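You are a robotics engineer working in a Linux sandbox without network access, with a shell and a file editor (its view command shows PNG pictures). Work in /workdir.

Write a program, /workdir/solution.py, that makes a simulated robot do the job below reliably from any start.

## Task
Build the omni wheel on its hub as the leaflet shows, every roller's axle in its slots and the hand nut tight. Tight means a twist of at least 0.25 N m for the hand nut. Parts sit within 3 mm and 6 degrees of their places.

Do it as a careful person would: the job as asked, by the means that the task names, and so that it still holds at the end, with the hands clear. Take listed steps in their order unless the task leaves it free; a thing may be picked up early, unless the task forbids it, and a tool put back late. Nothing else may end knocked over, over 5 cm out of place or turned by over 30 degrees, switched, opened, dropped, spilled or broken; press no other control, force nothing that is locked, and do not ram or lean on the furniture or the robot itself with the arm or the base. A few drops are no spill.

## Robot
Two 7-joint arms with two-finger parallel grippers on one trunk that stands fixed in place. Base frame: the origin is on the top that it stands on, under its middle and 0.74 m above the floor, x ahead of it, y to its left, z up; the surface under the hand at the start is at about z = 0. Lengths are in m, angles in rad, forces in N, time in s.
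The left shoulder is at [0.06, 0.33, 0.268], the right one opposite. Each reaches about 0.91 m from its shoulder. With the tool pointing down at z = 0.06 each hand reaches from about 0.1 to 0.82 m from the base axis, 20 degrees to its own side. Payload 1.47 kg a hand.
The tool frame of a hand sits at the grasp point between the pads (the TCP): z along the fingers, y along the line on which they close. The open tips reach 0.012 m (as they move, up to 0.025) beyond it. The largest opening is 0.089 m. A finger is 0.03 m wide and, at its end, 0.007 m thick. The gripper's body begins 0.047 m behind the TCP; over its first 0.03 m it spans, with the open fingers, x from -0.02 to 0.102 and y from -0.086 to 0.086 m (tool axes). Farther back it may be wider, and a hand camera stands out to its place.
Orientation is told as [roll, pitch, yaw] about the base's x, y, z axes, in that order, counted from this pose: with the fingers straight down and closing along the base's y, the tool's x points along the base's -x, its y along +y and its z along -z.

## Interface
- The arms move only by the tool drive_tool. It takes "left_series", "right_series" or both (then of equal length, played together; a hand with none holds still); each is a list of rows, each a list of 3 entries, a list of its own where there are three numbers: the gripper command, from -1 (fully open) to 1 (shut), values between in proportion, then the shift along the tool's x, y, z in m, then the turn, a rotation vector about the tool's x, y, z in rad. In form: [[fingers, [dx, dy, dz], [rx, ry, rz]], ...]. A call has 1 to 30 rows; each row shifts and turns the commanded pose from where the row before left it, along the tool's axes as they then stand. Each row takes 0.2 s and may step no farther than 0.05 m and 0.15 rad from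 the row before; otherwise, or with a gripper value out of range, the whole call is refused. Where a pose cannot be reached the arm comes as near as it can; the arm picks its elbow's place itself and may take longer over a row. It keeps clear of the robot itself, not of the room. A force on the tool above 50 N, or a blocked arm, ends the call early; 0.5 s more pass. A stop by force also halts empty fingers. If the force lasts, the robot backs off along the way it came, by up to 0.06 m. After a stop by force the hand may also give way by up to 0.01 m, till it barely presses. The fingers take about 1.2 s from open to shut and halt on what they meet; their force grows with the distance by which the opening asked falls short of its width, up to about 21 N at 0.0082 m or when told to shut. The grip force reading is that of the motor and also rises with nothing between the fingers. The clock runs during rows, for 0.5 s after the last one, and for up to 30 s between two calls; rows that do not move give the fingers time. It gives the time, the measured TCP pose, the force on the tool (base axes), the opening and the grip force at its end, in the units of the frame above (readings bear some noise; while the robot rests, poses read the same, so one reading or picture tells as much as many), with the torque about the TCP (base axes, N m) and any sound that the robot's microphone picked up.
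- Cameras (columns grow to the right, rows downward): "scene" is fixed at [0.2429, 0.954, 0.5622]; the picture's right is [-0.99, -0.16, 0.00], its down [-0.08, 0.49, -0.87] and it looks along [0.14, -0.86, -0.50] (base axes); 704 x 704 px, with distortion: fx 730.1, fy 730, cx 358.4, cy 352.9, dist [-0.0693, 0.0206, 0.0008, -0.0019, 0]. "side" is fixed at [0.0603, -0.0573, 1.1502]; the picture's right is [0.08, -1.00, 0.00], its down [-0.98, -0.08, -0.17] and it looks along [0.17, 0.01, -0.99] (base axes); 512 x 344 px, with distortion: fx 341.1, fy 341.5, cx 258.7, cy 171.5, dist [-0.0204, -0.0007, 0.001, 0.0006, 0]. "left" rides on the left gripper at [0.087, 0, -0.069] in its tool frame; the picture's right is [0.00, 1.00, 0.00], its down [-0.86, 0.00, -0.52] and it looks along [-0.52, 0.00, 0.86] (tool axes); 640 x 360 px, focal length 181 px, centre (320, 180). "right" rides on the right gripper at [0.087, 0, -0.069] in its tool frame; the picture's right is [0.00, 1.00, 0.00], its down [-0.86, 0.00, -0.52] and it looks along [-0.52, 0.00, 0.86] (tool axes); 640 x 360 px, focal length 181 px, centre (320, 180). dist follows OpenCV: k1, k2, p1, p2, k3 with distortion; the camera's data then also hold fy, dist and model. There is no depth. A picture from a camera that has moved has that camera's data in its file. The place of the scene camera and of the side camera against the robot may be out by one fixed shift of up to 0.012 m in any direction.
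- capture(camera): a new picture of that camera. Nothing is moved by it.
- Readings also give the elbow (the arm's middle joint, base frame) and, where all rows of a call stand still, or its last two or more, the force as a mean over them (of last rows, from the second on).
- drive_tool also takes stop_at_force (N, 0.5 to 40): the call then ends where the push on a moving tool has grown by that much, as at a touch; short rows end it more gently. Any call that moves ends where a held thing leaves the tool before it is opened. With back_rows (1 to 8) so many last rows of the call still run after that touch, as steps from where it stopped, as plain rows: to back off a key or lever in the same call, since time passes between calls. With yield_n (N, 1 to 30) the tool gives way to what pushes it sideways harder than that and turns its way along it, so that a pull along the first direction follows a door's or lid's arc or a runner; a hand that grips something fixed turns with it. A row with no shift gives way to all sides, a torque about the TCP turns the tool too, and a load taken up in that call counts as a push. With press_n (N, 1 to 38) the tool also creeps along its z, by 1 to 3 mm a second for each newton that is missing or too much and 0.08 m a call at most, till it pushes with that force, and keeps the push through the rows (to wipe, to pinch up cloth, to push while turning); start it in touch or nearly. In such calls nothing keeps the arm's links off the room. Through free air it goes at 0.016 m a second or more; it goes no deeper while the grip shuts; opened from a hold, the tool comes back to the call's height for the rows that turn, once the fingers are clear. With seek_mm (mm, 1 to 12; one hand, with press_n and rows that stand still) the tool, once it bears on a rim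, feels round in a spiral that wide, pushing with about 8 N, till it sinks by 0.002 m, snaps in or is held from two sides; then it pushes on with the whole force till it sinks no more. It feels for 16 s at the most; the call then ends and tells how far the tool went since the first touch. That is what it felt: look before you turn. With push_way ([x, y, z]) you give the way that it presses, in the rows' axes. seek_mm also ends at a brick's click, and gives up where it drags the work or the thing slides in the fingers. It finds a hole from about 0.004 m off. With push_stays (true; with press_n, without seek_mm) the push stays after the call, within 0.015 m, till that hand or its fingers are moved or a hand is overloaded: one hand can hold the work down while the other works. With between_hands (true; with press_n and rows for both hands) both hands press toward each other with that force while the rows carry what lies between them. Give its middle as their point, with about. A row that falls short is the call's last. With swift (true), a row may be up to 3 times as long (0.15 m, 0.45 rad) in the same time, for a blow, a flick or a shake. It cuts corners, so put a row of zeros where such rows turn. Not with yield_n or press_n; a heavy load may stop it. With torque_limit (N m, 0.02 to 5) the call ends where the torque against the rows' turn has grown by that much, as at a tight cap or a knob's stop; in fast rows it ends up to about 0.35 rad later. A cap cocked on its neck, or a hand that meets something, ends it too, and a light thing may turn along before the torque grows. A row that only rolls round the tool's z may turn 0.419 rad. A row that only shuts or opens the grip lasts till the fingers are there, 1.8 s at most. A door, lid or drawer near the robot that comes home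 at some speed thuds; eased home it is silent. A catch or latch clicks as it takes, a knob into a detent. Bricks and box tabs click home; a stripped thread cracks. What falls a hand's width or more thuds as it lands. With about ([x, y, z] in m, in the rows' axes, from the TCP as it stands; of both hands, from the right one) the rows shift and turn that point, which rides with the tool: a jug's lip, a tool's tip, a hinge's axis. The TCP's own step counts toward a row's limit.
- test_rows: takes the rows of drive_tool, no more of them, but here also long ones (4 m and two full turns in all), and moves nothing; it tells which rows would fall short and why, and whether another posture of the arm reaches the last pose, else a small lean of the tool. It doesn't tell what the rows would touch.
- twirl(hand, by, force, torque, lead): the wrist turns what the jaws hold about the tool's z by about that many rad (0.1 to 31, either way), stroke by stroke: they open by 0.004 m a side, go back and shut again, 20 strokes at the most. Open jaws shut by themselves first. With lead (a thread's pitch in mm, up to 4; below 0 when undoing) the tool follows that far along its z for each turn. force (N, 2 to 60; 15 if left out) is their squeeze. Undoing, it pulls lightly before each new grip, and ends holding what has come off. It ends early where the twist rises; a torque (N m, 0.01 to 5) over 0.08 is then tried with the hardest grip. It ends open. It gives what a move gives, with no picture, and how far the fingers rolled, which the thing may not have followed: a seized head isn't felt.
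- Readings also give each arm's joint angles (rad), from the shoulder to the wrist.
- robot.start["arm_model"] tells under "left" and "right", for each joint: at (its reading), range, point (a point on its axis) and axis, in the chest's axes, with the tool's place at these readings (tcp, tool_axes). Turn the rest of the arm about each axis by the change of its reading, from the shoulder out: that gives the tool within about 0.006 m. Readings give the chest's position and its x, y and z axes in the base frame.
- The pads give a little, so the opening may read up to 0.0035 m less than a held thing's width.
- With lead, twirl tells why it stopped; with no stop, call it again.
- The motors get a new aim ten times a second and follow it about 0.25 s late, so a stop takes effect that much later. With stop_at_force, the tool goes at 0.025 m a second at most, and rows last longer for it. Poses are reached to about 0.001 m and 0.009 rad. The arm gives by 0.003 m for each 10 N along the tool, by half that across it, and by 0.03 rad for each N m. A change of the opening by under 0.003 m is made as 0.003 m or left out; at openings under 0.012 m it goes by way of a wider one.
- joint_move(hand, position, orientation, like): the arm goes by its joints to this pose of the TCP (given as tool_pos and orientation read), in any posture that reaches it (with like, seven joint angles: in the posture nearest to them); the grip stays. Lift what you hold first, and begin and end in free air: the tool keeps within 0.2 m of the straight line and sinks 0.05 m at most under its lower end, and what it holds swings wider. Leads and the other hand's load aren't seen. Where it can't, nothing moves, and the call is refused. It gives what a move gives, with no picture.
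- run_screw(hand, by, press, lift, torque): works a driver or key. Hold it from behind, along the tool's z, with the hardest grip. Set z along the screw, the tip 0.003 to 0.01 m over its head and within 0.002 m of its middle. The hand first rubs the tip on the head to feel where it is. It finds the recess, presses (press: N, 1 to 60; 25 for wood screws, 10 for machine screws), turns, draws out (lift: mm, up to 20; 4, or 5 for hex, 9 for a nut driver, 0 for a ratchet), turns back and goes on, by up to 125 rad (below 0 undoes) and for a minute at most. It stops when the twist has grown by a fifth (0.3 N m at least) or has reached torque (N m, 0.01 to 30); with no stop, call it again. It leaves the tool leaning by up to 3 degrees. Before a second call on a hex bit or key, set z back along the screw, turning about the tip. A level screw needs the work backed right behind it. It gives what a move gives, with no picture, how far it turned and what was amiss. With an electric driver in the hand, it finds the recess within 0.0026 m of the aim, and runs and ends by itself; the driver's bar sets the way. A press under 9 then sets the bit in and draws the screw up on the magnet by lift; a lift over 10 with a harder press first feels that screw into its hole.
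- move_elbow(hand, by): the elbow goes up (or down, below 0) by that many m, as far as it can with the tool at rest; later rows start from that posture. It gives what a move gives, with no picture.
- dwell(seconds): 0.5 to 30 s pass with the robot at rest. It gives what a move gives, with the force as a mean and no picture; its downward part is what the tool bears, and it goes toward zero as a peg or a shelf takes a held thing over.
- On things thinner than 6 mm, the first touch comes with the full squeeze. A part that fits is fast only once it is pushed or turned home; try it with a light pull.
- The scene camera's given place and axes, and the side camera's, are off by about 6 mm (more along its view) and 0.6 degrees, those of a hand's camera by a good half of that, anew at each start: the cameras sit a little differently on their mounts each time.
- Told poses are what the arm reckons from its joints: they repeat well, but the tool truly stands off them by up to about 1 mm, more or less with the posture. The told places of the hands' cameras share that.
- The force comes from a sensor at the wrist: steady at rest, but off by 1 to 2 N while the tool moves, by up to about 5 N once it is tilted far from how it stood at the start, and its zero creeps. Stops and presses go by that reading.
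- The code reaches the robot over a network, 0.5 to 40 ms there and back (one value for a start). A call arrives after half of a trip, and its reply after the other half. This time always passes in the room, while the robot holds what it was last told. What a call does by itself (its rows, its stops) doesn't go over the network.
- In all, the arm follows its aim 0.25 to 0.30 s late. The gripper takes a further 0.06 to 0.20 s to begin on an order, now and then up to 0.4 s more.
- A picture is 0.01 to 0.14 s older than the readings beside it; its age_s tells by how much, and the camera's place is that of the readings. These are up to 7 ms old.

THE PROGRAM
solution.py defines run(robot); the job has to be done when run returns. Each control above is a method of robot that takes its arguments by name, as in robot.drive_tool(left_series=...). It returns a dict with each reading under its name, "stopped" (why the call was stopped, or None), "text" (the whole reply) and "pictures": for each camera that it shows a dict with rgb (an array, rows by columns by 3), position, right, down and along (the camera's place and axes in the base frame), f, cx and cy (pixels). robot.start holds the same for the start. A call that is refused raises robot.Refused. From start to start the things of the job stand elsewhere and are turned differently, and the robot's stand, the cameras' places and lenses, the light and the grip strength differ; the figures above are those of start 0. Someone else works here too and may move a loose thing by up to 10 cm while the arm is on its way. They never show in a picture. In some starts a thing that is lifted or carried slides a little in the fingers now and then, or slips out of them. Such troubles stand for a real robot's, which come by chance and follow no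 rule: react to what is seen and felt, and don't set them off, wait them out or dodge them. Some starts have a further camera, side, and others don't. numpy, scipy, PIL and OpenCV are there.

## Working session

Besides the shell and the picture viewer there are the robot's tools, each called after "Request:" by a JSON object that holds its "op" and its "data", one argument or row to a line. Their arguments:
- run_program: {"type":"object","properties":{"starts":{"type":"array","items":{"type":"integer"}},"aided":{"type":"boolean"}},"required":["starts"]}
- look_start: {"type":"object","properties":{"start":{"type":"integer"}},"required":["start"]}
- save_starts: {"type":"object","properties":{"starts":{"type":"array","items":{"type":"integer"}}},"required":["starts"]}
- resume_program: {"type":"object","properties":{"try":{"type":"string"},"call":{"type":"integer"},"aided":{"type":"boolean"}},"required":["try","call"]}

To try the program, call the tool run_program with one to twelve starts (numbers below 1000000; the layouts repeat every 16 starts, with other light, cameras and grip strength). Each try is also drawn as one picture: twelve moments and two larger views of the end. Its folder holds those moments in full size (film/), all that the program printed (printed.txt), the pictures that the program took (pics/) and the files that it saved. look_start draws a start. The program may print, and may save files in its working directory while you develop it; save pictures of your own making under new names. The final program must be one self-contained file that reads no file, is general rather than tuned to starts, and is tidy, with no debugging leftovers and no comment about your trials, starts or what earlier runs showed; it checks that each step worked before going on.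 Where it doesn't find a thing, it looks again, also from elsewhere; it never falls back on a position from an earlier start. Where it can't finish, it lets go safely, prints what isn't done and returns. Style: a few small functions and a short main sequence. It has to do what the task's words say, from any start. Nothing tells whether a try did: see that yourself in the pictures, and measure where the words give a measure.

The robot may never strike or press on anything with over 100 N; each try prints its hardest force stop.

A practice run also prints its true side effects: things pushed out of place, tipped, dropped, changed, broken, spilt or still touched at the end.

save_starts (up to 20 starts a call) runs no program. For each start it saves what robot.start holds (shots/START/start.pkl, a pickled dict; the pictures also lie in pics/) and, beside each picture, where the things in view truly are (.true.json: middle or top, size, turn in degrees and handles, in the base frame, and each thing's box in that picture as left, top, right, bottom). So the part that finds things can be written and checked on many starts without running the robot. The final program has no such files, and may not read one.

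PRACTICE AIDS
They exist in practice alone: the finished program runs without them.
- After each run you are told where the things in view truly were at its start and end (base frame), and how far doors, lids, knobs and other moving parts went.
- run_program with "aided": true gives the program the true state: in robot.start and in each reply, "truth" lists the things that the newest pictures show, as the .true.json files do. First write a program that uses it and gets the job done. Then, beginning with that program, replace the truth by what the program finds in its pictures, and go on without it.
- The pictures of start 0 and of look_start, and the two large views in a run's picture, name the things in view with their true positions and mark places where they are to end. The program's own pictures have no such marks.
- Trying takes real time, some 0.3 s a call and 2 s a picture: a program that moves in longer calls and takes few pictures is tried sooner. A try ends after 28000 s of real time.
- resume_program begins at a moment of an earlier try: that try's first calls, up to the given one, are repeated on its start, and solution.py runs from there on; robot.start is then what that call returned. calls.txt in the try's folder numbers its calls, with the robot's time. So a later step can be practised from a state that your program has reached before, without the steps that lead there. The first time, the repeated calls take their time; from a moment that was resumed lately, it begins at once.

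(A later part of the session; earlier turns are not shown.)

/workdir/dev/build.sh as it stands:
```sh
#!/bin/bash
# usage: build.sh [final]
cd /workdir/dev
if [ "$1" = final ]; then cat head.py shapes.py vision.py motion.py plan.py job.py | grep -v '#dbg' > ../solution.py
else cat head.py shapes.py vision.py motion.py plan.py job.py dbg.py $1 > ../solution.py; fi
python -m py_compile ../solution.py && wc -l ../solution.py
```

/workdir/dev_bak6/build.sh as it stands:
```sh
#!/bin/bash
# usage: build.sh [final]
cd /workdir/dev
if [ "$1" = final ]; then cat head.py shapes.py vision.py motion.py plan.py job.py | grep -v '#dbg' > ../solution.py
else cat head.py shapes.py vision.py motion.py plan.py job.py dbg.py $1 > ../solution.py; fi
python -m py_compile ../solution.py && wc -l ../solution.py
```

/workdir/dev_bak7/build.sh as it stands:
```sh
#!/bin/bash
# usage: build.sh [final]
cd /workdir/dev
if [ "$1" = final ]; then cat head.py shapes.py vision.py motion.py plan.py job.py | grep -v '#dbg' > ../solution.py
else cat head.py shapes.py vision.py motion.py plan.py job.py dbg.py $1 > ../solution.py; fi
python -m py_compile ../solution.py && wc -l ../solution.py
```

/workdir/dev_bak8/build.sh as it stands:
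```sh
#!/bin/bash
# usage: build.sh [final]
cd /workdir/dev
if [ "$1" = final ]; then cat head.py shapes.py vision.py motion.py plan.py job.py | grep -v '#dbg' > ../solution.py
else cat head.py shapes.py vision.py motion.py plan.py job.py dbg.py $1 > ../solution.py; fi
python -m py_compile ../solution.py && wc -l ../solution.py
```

Request:
{"op": "run_program", "data": {
  "starts": [13,0,7,11]
}}

```text
start 13: the program ran to its end; ended at 415 s after 349 calls; force stops 0; side effects: none; picture: runs/045_start13/film.png
truly, at the start (base frame, m): lower spider middle [0.151, 0.147, 0.005], turned 24.0 degrees; double spider middle [0.485, 0.089, 0.013], turned -148.0 degrees; top spider middle [0.409, 0.285, 0.008], turned 88.0 degrees; wheel roller middle [0.337, 0.074, 0.014], turned -4.0 degrees; wheel roller middle [0.509, -0.303, 0.014], turned 82.0 degrees; wheel roller middle [0.425, -0.06, 0.014], turned -32.0 degrees; wheel roller middle [0.165, -0.154, 0.014], turned -30.0 degrees; wheel roller middle [0.269, -0.287, 0.015], turned -80.0 degrees; wheel roller middle [0.233, -0.15, 0.014], turned 171.0 degrees; wheel roller middle [0.3, -0.512, 0.014], turned 122.0 degrees; wheel roller middle [0.346, -0.285, 0.018], turned 104.0 degrees; thick washer middle [0.206, -0.029, 0.005], turned 80.0 degrees; hand nut middle [0.286, 0.16, 0.009], turned -7.0 degrees; wheel hub middle [0.295, -0.05, 0.062], turned -90.0 degrees; wheel leaflet middle [0.695, -0.022, 0.133], turned -87.0 degrees; tennis ball middle [0.215, 0.289, 0.037], turned 97.0 degrees
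truly, at the end (base frame, m): lower spider middle [0.295, -0.05, 0.041], turned -89.0 degrees; double spider middle [0.485, 0.089, 0.013], turned -148.0 degrees; top spider middle [0.409, 0.285, 0.008], turned 88.0 degrees; wheel roller middle [0.337, 0.074, 0.014], turned -4.0 degrees; wheel roller middle [0.509, -0.303, 0.014], turned 82.0 degrees; wheel roller middle [0.42, -0.03, 0.015], turned 89.0 degrees; wheel roller middle [0.165, -0.154, 0.014], turned -30.0 degrees; wheel roller middle [0.269, -0.287, 0.015], turned -80.0 degrees; wheel roller middle [0.342, -0.049, 0.042], turned 1.0 degrees; wheel roller middle [0.295, -0.003, 0.042], turned -89.0 degrees; wheel roller middle [0.346, -0.285, 0.018], turned 104.0 degrees; thick washer middle [0.206, -0.029, 0.005], turned 80.0 degrees; hand nut middle [0.286, 0.16, 0.009], turned -7.0 degrees; tennis ball middle [0.215, 0.289, 0.037], turned 97.0 degrees; small green dish middle [0.215, 0.289, 0.01], turned -83.0 degrees
set down here (359.9 -399.9 159.4 y-32)
R unloaded at (359.8 -400.2 74.9 y-32)
R put (53.3 110.9 14.5 y119)
R built 2
R put (9.0 129.2 14.5 y-94)
R built 3
R setup right hand out of reach, approached as far as the

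start 0: the program ran to its end; ended at 386 s after 331 calls; force stops 0; side effects: none; picture: runs/045_start0/film.png
truly, at the start (base frame, m): lower spider middle [0.248, 0.155, 0.005], turned -129.0 degrees; double spider middle [0.493, 0.187, 0.013], turned -102.0 degrees; top spider middle [0.447, 0.426, 0.008], turned 20.0 degrees; wheel roller middle [0.368, -0.371, 0.014], turned 8.0 degrees; wheel roller middle [0.56, -0.302, 0.014], turned -79.0 degrees; wheel roller middle [0.156, -0.087, 0.014], turned -47.0 degrees; wheel roller middle [0.22, 0.012, 0.014], turned -13.0 degrees; wheel roller middle [0.267, -0.105, 0.014], turned 104.0 degrees; wheel roller middle [0.496, -0.132, 0.014], turned 104.0 degrees; wheel roller middle [0.129, -0.211, 0.014], turned -94.0 degrees; wheel roller middle [0.484, -0.055, 0.014], turned -101.0 degrees; thick washer middle [0.442, 0.036, 0.005], turned 97.0 degrees; hand nut middle [0.573, -0.225, 0.009], turned 71.0 degrees; wheel leaflet middle [0.687, 0.069, 0.133], turned -91.0 degrees; wheel hub middle [0.295, 0.0, 0.062], turned -90.0 degrees
truly, at the end (base frame, m): lower spider middle [0.295, 0.0, 0.041], turned 179.0 degrees; double spider middle [0.493, 0.187, 0.013], turned -102.0 degrees; top spider middle [0.447, 0.426, 0.008], turned 20.0 degrees; wheel roller middle [0.368, -0.371, 0.014], turned 8.0 degrees; wheel roller middle [0.56, -0.302, 0.014], turned -79.0 degrees; wheel roller middle [0.156, -0.087, 0.014], turned -47.0 degrees; wheel roller middle [0.362, 0.36, 0.014], turned -13.0 degrees; wheel roller middle [0.296, 0.047, 0.042], turned -90.0 degrees; wheel roller middle [0.321, -0.072, 0.015], turned -95.0 degrees; wheel roller middle [0.129, -0.211, 0.014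], turned -94.0 degrees; wheel roller middle [0.249, 0.001, 0.042], turned -1.0 degrees; thick washer middle [0.442, 0.036, 0.005], turned 97.0 degrees; hand nut middle [0.573, -0.225, 0.009], turned 71.0 degrees; tennis ball middle [0.27, 0.31, 0.037], turned 88.0 degrees; small green dish middle [0.27, 0.31, 0.01], turned -92.0 degrees
set down here (360.6 360.0 159.6 y168)
R unloaded at (360.1 359.8 61.4 y168)
R put (29.5 114.2 14.5 y-110)
R built 2
R put (42.8 -116.3 14.5 y-40)
R built 3
R setup stopped in row 8 (right hand): the held thing left

start 7: the program ran to its end; ended at 453 s after 414 calls; force stops 0; side effects: none; picture: runs/045_start7/film.png
truly, at the start (base frame, m): lower spider middle [0.222, 0.222, 0.005], turned 69.0 degrees; double spider middle [0.383, 0.219, 0.013], turned -84.0 degrees; top spider middle [0.523, 0.445, 0.008], turned 70.0 degrees; wheel roller middle [0.405, -0.306, 0.017], turned -166.0 degrees; wheel roller middle [0.151, 0.002, 0.014], turned -45.0 degrees; wheel roller middle [0.179, -0.244, 0.014], turned 129.0 degrees; wheel roller middle [0.537, -0.118, 0.014], turned -94.0 degrees; wheel roller middle [0.426, 0.052, 0.014], turned -25.0 degrees; wheel roller middle [0.145, -0.154, 0.014], turned 172.0 degrees; wheel roller middle [0.562, -0.302, 0.014], turned 48.0 degrees; wheel roller middle [0.418, -0.371, 0.014], turned -76.0 degrees; thick washer middle [0.559, -0.219, 0.005], turned 6.0 degrees; hand nut middle [0.499, 0.027, 0.009], turned 86.0 degrees; wheel hub middle [0.295, 0.05, 0.062], turned -90.0 degrees; wheel leaflet middle [0.69, 0.088, 0.133], turned -91.0 degrees
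truly, at the end (base frame, m): lower spider middle [0.295, 0.05, 0.041], turned -90.0 degrees; double spider middle [0.383, 0.219, 0.013], turned -84.0 degrees; top spider middle [0.523, 0.445, 0.008], turned 70.0 degrees; wheel roller middle [0.405, -0.306, 0.017], turned -166.0 degrees; wheel roller middle [0.36, -0.401, 0.014], turned -45.0 degrees; wheel roller middle [0.179, -0.244, 0.014], turned 129.0 degrees; wheel roller middle [0.342, 0.05, 0.042], turned 180.0 degrees; wheel roller middle [0.295, 0.097, 0.042], turned -90.0 degrees; wheel roller middle [0.248, 0.05, 0.042], turned -180.0 degrees; wheel roller middle [0.562, -0.302, 0.014], turned 48.0 degrees; wheel roller middle [0.421, -0.37, 0.014], turned -81.0 degrees; thick washer middle [0.559, -0.219, 0.005], turned 6.0 degrees; hand nut middle [0.499, 0.027, 0.009], turned 86.0 degrees; tennis ball middle [0.175, 0.377, 0.037], turned 99.0 degrees; small green dish middle [0.191, 0.381, 0.01], turned -82.0 degrees
set down here (359.8 -400.3 159.8 y-44)
R unloaded at (359.7 -400.4 60.9 y-44)
R put (21.6 112.2 14.5 y81)
R built 2
R put (8.1 -123.6 14.5 y101)
roller: the fingers met something
R built 3
R put (36.2 161.7 14.5 y119)
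R built 4

start 11: the program ran to its end; ended at 376 s after 330 calls; force stops 0; side effects: none; picture: runs/045_start11/film.png
truly, at the start (base frame, m): lower spider middle [0.17, 0.048, 0.005], turned -116.0 degrees; double spider middle [0.454, 0.126, 0.013], turned 67.0 degrees; top spider middle [0.504, 0.328, 0.008], turned 103.0 degrees; wheel roller middle [0.163, -0.03, 0.014], turned -101.0 degrees; wheel roller middle [0.172, -0.234, 0.014], turned -90.0 degrees; wheel roller middle [0.383, -0.126, 0.015], turned -64.0 degrees; wheel roller middle [0.227, -0.475, 0.014], turned 9.0 degrees; wheel roller middle [0.154, -0.09, 0.014], turned 120.0 degrees; wheel roller middle [0.431, -0.457, 0.014], turned -85.0 degrees; wheel roller middle [0.471, -0.167, 0.014], turned -12.0 degrees; wheel roller middle [0.413, -0.013, 0.014], turned 161.0 degrees; thick washer middle [0.511, -0.038, 0.005], turned -127.0 degrees; hand nut middle [0.498, -0.31, 0.009], turned -103.0 degrees; wheel leaflet middle [0.687, -0.108, 0.133], turned -85.0 degrees; wheel hub middle [0.295, -0.05, 0.062], turned -90.0 degrees
truly, at the end (base frame, m): lower spider middle [0.295, -0.05, 0.041], turned -177.0 degrees; double spider middle [0.454, 0.126, 0.013], turned 67.0 degrees; top spider middle [0.504, 0.328, 0.008], turned 103.0 degrees; wheel roller middle [0.292, -0.003, 0.042], turned -87.0 degrees; wheel roller middle [0.172, -0.234, 0.014], turned -90.0 degrees; wheel roller middle [0.361, 0.362, 0.014], turned -64.0 degrees; wheel roller middle [0.227, -0.475, 0.014], turned 9.0 degrees; wheel roller middle [0.248, -0.051, 0.042], turned 3.0 degrees; wheel roller middle [0.431, -0.457, 0.014], turned -85.0 degrees; wheel roller middle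 [0.471, -0.167, 0.014], turned -12.0 degrees; wheel roller middle [0.342, -0.047, 0.042], turned -178.0 degrees; thick washer middle [0.511, -0.038, 0.005], turned -127.0 degrees; hand nut middle [0.498, -0.31, 0.009], turned -103.0 degrees
set down here (360.1 359.7 159.7 y-64)
R unloaded at (359.7 360.0 60.3 y-64)
R put (36.6 122.1 14.5 y42)
R built 2
R put (31.4 120.4 14.5 y-86)
R built 3
R put (24.1 118.8 14.5 y-89)
R built 4
```

```bash
cd /workdir; for r in runs/045_*; do echo == $r; grep -A1 '^swing\|^set down\|^stopped.*reach' $r/log.txt | grep -v '^--\|^test' | sed 's/  */ /g; s/\[ /[/g' | cut -c1-130 | head -20; done
```

```text
== runs/045_start0
set down here (360.6 360.0 159.6 y168)
stopped stopped in row 16 (left hand): the force on the tool changed by as much as was asked; the commanded pose now l (360.3 359.
== runs/045_start11
set down here (360.1 359.7 159.7 y-64)
stopped stopped in row 17 (left hand): the force on the tool changed by as much as was asked; the commanded pose now l (360.3 359.
== runs/045_start13
set down here (359.9 -399.9 159.4 y-32)
stopped stopped in row 12 (right hand): the force on the tool changed by as much as was asked; the commanded pose now (359.7 -400.
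stopped right hand out of reach, approached as far as the arm can (34.2 131.3 159.8 y-0) [0.3, 0.1, -0.1] 0.0581
swing loaded (34.2 131.3 159.8 y-0) (26.4 131.4 59.5 y-0)
stopped right hand out of reach, approached as far as the arm can (34.0 131.2 159.5 y-0) [0.2, 0.2, -0.1] 0.0581
swing refused (26.1 131.7 190.0 y-0) [0.46 1.64 0.19 4.79 -0. -0. 0. ]
stopped right hand out of reach, approached as far as the arm can (34.1 131.2 159.5 y-0) [0.1, 0.2, -0.1] 0.0581
R setup right hand out of reach, approached as far as the 
== runs/045_start7
set down here (359.8 -400.3 159.8 y-44)
stopped stopped in row 17 (right hand): the force on the tool changed by as much as was asked; the commanded pose now (359.8 -400.
stopped left hand out of reach, approached as far as the arm can (161.5 -116.0 160.7 y-0) [-0.5, -0.2, -0.6] 0.0579
swing loaded (161.5 -116.0 160.7 y-0) (8.1 -123.6 60.6 y11)
swing refused (7.9 -123.7 190.0 y11) [0.46 -1.69 0.19 5.02 0. -0. 0. ]
R put (8.1 -123.6 14.5 y101)
stopped left hand out of reach, approached as far as the arm can (97.2 -102.3 164.1 y-107) [-0.4, -0.3, -0.6] 0.0579
swing loaded (97.2 -102.3 164.1 y-107) (295.0 50.8 180.2 y90)
stopped left hand out of reach, approached as far as the arm can (97.1 -102.4 164.1 y-107) [-0.2, -0.4, -0.6] 0.0579
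in hand [0.61 0. 0.73] [5.35 -2.09 9.74] 0.87 0.0579
stopped left hand out of reach, approached as far as the arm can (66.9 74.6 166.8 y-161) [0.1, 0.1, -0.6] 0.0579
swing loaded (66.9 74.6 166.8 y-161) (295.0 50.8 180.2 y-180)
stopped left hand out of reach, approached as far as the arm can (66.9 74.9 169.9 y-161) [-0.3, -0.2, -0.6] 0.0579
in hand [1.27 0. -0.89] [4.5 -0.14 12.07] 0.89 0.0579
```

View /workdir/runs/045_start7/film.png

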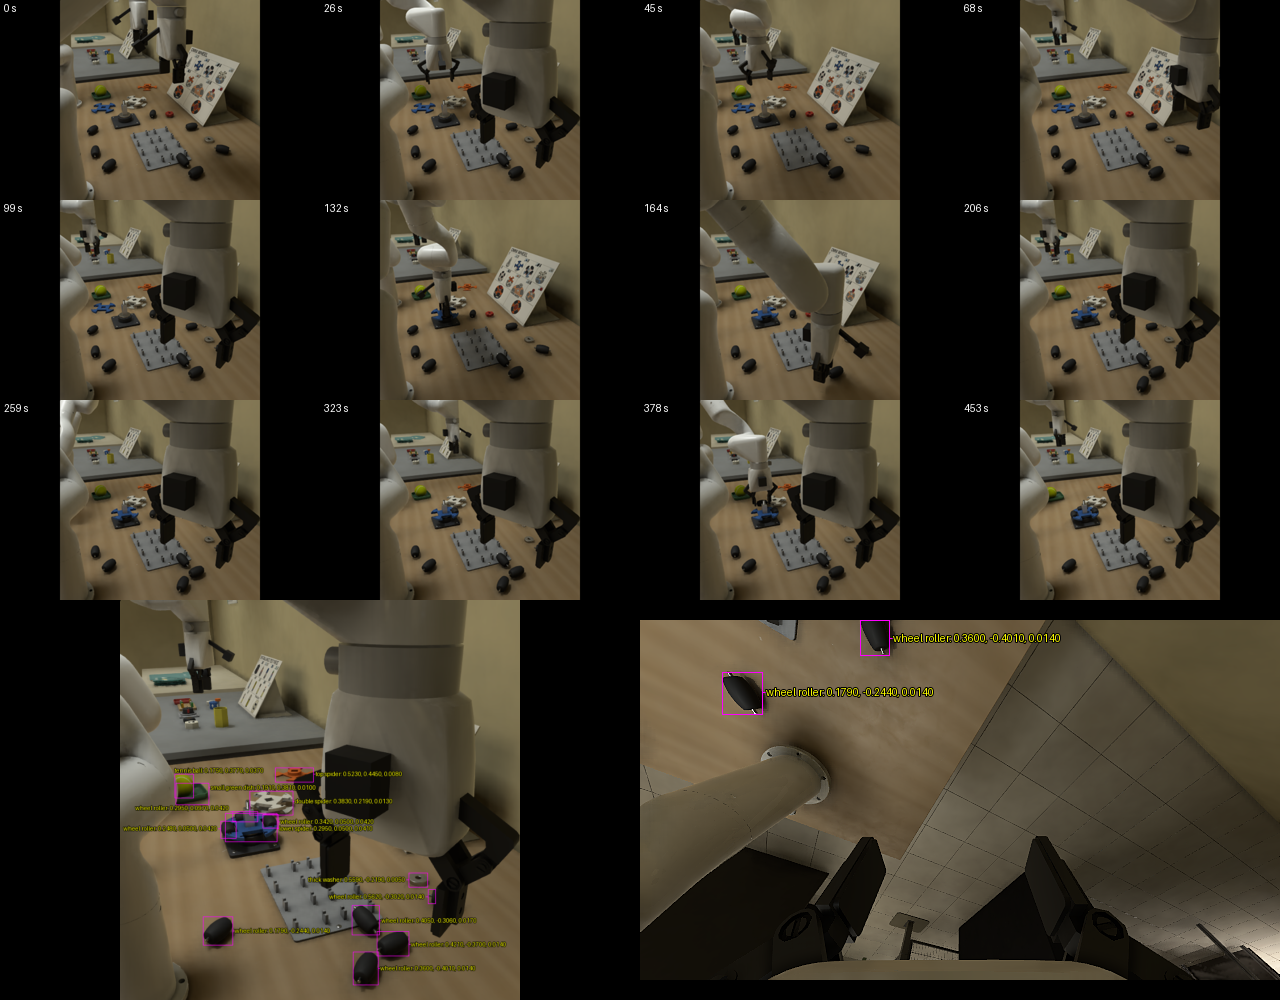

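```bash
cd /workdir; grep -v '^test\|force on the tool changed\|^check\|^spider\|^lowered' runs/045_start7/log.txt | sed 's/  */ /g; s/\[ /[/g' | grep -v '^find \(hand\|washer\|top\|double\|roller\|lower\)' | cut -c1-235
```

```text
calib left (295.0 50.8 0.0 y0) [-0.59 -4.84 -2.13 2.34 -2.04 -2.25] 0.8894
calib right (294.2 50.4 -0.0 y0) [3.75 0.12 3.9 5.85 -4.17 3.07] 0.8785
find leaflet [(0.61, '(594.0 84.4 0.0 y-1)'), (0.33, '(632.0 -7.6 0.0 y-0)')]
find rack [(0.67, '(364.2 -183.6 -0.0 y-0)'), (0.2, '(364.5 -148.3 -0.0 y180)')]
find ball [(0.69, '(228.0 386.4 0.0 y0)')]
PLAN lower spider right 3.1 (221.8 223.3 -0.0 y159) [0. 0. -0.02 0. 0. 0. ] 0.058 0.072 seat (294.2 50.4 36.2 y0) [0.58 1.29 0.02 4.79 -0. 0. 0. ] [0.45 1.02 0.06 1.02 -0. 0. 0. ] 74.1
again (220.9 222.8 -0.0 y159) [0.66 0.74 -0. 0. 0. -4.81] 0.9841
again (221.3 222.3 -0.0 y159) [-0.53 0.33 -0. -0. 0. 8.4 ] 0.846
grasp 0.058 0.0579 (221.2 222.1 23.6 y-20) [-0.1 -0.22 0.54]
in hand [-0.33 -0. 1.02] [12.38 -11.01 6.4 ] 0.6 0.0579
PLAN roller right 7.4 (149.8 1.8 14.5 y45) [0. 0. -0.02 0. 0. -1.57] 0.058 0.072 spot (160.0 0.0 14.5 y60) [0.34 1.31 0.03 5.23 0. -0. 0. ] [0.34 1.28 0.03 4.94 0. -0. 0. ] 134.0
again (150.4 1.6 14.5 y45) [0.34 -0.55 0. -0. -0. 7.7 ] 1.0
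again (150.3 1.7 14.5 y46) [-0. 0.14 0. -0. -0. 2.84] 0.7736
grasp 0.058 0.0579 (149.8 1.4 30.2 y-45) [-0.48 -0.34 0.14]
set down here (359.8 -400.3 159.8 y-44)
R unloaded at (359.7 -400.4 60.9 y-44)
PLAN roller left 7.4 (536.3 -117.0 14.5 y175) [0. 0. -0.02 0. 0. -1.57] 0.058 0.072 spot (160.0 -20.0 14.5 y0) [0.65 -0.75 0.03 5.38 -0. -0. 0. ] [0.36 -1.29 0.03 2.86 0. -0. 0. ] 206.5
again (537.3 -117.8 14.5 y176) [-1.03 0.68 0. 0. 0. 12. ] 1.0
again (537.2 -117.7 14.5 y176) [0.11 -0.06 -0. 0. 0. -0.63] 0.9608
grasp 0.058 0.0579 (536.9 -117.8 30.4 y86) [-0.28 -0.11 0.34]
R put (21.6 112.2 14.5 y81)
PLAN roller left 3.2 (21.6 112.2 14.5 y81) [0. 0. -0.02 0. 0. -1.57] 0.058 0.072 seat (341.3 50.4 42.2 y90) [0.22 -1.76 0.03 4.74 -0.02 -0.15 0. ] [0.4 -0.78 0.06 3.93 -0. 0. 0. ] 244.4
again (21.5 113.1 14.5 y81) [0.82 0.29 0.04 0. 0.68 -4.5 ] 1.0
again (21.6 113.2 14.5 y81) [0.17 -0.09 -0.01 0. -0.57 3.8 ] 0.9918
grasp 0.058 0.0579 (19.1 113.4 30.1 y-9) [-0.18 -0.2 0.21]
in hand [0.42 -0. 0.17] [-18.08 -3.54 -22.44] 0.92 0.0579
R built 2
PLAN roller left 7.4 (424.7 52.2 14.5 y65) [0. 0. -0.02 0. 0. -1.57] 0.058 0.072 spot (420.0 0.0 14.5 y0) [0.46 -0.65 0.03 3.36 0. -0. 0. ] [0.49 -0.74 0.03 2.31 0. -0. 0. ] 274.0
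again (425.1 52.3 14.5 y65) [0.32 -0.38 0. -0. 0. -3.52] 0.9863
again (425.1 52.2 14.5 y65) [-0.1 0. 0. -0. 0. -1.89] 0.7589
grasp 0.058 0.0579 (425.0 52.3 30.8 y-25) [-0.1 0.06 0.74]
stopped left hand out of reach, approached as far as the arm can (161.5 -116.0 160.7 y-0) [-0.5, -0.2, -0.6] 0.0579
swing loaded (161.5 -116.0 160.7 y-0) (8.1 -123.6 60.6 y11)
swing refused (7.9 -123.7 190.0 y11) [0.46 -1.69 0.19 5.02 0. -0. 0. ]
R put (8.1 -123.6 14.5 y101)
PLAN roller left 2.4 (8.1 -123.6 14.5 y101) [0. 0. -0.02 0. 0. -1.57] 0.058 0.072 seat (294.1 97.5 42.2 y-180) [0.46 -1.68 0.03 5.02 0. -0. 0. ] [0.33 -0.78 0.06 5.5 -0. 0. 0. ] 298.7
again (9.6 -123.5 14.5 y101) [-0.2 -1.46 0. -0. 0. -1.62] 0.9997
again (9.6 -123.7 14.5 y101) [-0.14 -0.01 0. 0. 0. -3.16] 0.798
roller: the fingers met something
PLAN roller left 2.9 (8.5 -124.2 14.5 y-79) [0. 0. -0.02 0. 0. -1.57] 0.058 0.072 seat (294.1 97.5 42.2 y-180) [0.46 -1.68 0.03 1.87 0. 0. -0. ] [0.33 -0.78 0.06 5.5 -0. 0. 0. ] 329.7
again (9.9 -123.6 14.5 y-80) [-0.38 1.53 0. 0. 0. -3.21] 1.0
again (10.0 -123.5 14.5 y-79) [-0.09 0.11 0. 0. 0. 0.61] 1.0
grasp 0.058 0.0579 (10.1 -123.5 30.3 y-169) [0.08 -0.01 0.24]
stopped left hand out of reach, approached as far as the arm can (97.2 -102.3 164.1 y-107) [-0.4, -0.3, -0.6] 0.0579
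swing loaded (97.2 -102.3 164.1 y-107) (295.0 50.8 180.2 y90)
stopped left hand out of reach, approached as far as the arm can (97.1 -102.4 164.1 y-107) [-0.2, -0.4, -0.6] 0.0579
in hand [0.61 0. 0.73] [5.35 -2.09 9.74] 0.87 0.0579
R built 3
PLAN roller left 7.8 (144.8 -153.6 14.5 y82) [0. 0. -0.02 0. 0. -1.57] 0.058 0.072 spot (160.0 -20.0 14.5 y0) [0.49 -1.39 0.03 4.4 0.02 0.15 -0. ] [0.36 -1.29 0.03 2.86 0. -0. 0. ] 387.6
again (145.3 -153.5 14.5 y83) [0.19 -0.5 0.08 -0. 0.67 4.42] 1.0
again (145.3 -153.5 14.5 y82) [-0.04 0.01 -0. 0. -0.17 -1.1 ] 0.7852
grasp 0.058 0.0579 (147.6 -153.9 30.6 y-7) [0.02 -0.05 0.71]
R put (36.2 161.7 14.5 y119)
PLAN roller left 3.4 (36.2 161.7 14.5 y-61) [0. 0. -0.02 0. 0. -1.57] 0.058 0.072 seat (247.1 50.3 42.2 y-90) [0.17 -1.73 0.03 2.25 0.15 -0.26 0. ] [0.34 -0.98 0.06 0.98 -0. 0. 0. ] 411.5
again (47.2 166.7 14.5 y-61) [0.96 11.49 -3.55 -300. -1.43 -9.47] 1.0
PLAN roller left 3.4 (47.2 166.7 14.5 y-61) [0. 0. -0.02 0. 0. -1.57] 0.058 0.072 seat (247.1 50.3 42.2 y-90) [0.17 -1.68 0.03 2.19 0.22 -0.39 0. ] [0.34 -0.98 0.06 0.98 -0. 0. 0. ] 419.2
again (47.6 166.5 14.5 y-60) [0.37 0.23 -0.11 -0. 5.06 10.48] 1.0
again (47.6 166.6 14.5 y-61) [-0.02 0.01 -0.01 -0. -0.57 -1.18] 1.0
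grasp 0.058 0.0579 (41.7 163.6 28.8 y-150) [0. 0.38 0.29]
stopped left hand out of reach, approached as far as the arm can (66.9 74.6 166.8 y-161) [0.1, 0.1, -0.6] 0.0579
swing loaded (66.9 74.6 166.8 y-161) (295.0 50.8 180.2 y-180)
stopped left hand out of reach, approached as far as the arm can (66.9 74.9 169.9 y-161) [-0.3, -0.2, -0.6] 0.0579
in hand [1.27 0. -0.89] [4.5 -0.14 12.07] 0.89 0.0579
R built 4
```

```bash
cd /workdir; dev/build.sh final; grep -n 'note(\|show(\|#dbg\|truth' solution.py; awk 'length>120' solution.py; cp solution.py dev/final_v3.py; mkdir -p dev_bak11; cp dev/{head,shapes,vision,motion,plan,job}.py dev_bak11/; diff dev/final_v2.py solution.py
```

```text
1264 ../solution.py
635a636,642
>     def attains(self, path):
>         """Follows the path as far as the arm reaches; tells whether that is to its end."""
>         trouble = self.drive(path)
>         if trouble and 'out of reach' not in trouble:
>             raise Mishap(trouble)
>         return not trouble
> 
793c800
<         """Takes the hand over the things to the goal: along a level path with a load, else by the joints."""
---
>         """Takes the hand over the things to the goal: with a load by a level path if it can, else by the joints."""
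800,804c807,810
<         if self.load or apart(arm.aim, goal) + 0.1 * askew(arm.aim, goal) < 0.1:
<             return arm.follow(path)
<         trouble = arm.drive(line(arm.aim, raised(arm.aim, height + 0.03)))
<         if trouble and ('out of reach' not in trouble or arm.T[2, 3] < STUD_TOP + 0.04):
<             raise Mishap(trouble)
---
>         if (self.load or apart(arm.aim, goal) + 0.1 * askew(arm.aim, goal) < 0.1) and arm.attains(path):
>             return
>         if not arm.attains(line(arm.aim, raised(arm.aim, height + 0.03))) and arm.T[2, 3] < STUD_TOP + 0.04:
>             raise Mishap('the way up is out of reach')
1152c1158
<         """Sets down whatever is still held."""
---
>         """Sets down whatever is still held: on a free spot, or else right below the hand."""
1154,1161c1160,1169
<         if self.load:
<             arm.jaws(0.0)
<             spots = self.spots(self.load) if arm.width > 0.02 else []
<             spot = self.target(self.load, inv(self.held), arm.width, spots)
<             if spot is None:
<                 self.let_go()
<             else:
<                 self.lay_aside(spot)
---
>         if not self.load:
>             return
>         arm.jaws(0.0)
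>         if arm.width > 0.02:
>             spot = self.target(self.load, inv(self.held), arm.width, self.spots(self.load))
>             if spot is not None:
>                 return self.lay_aside(spot)
>             with suppress(Mishap):
>                 arm.feel(shift(z=tip_reach(arm.width) - arm.aim[2, 3]) @ arm.aim)
>         self.let_go()
```

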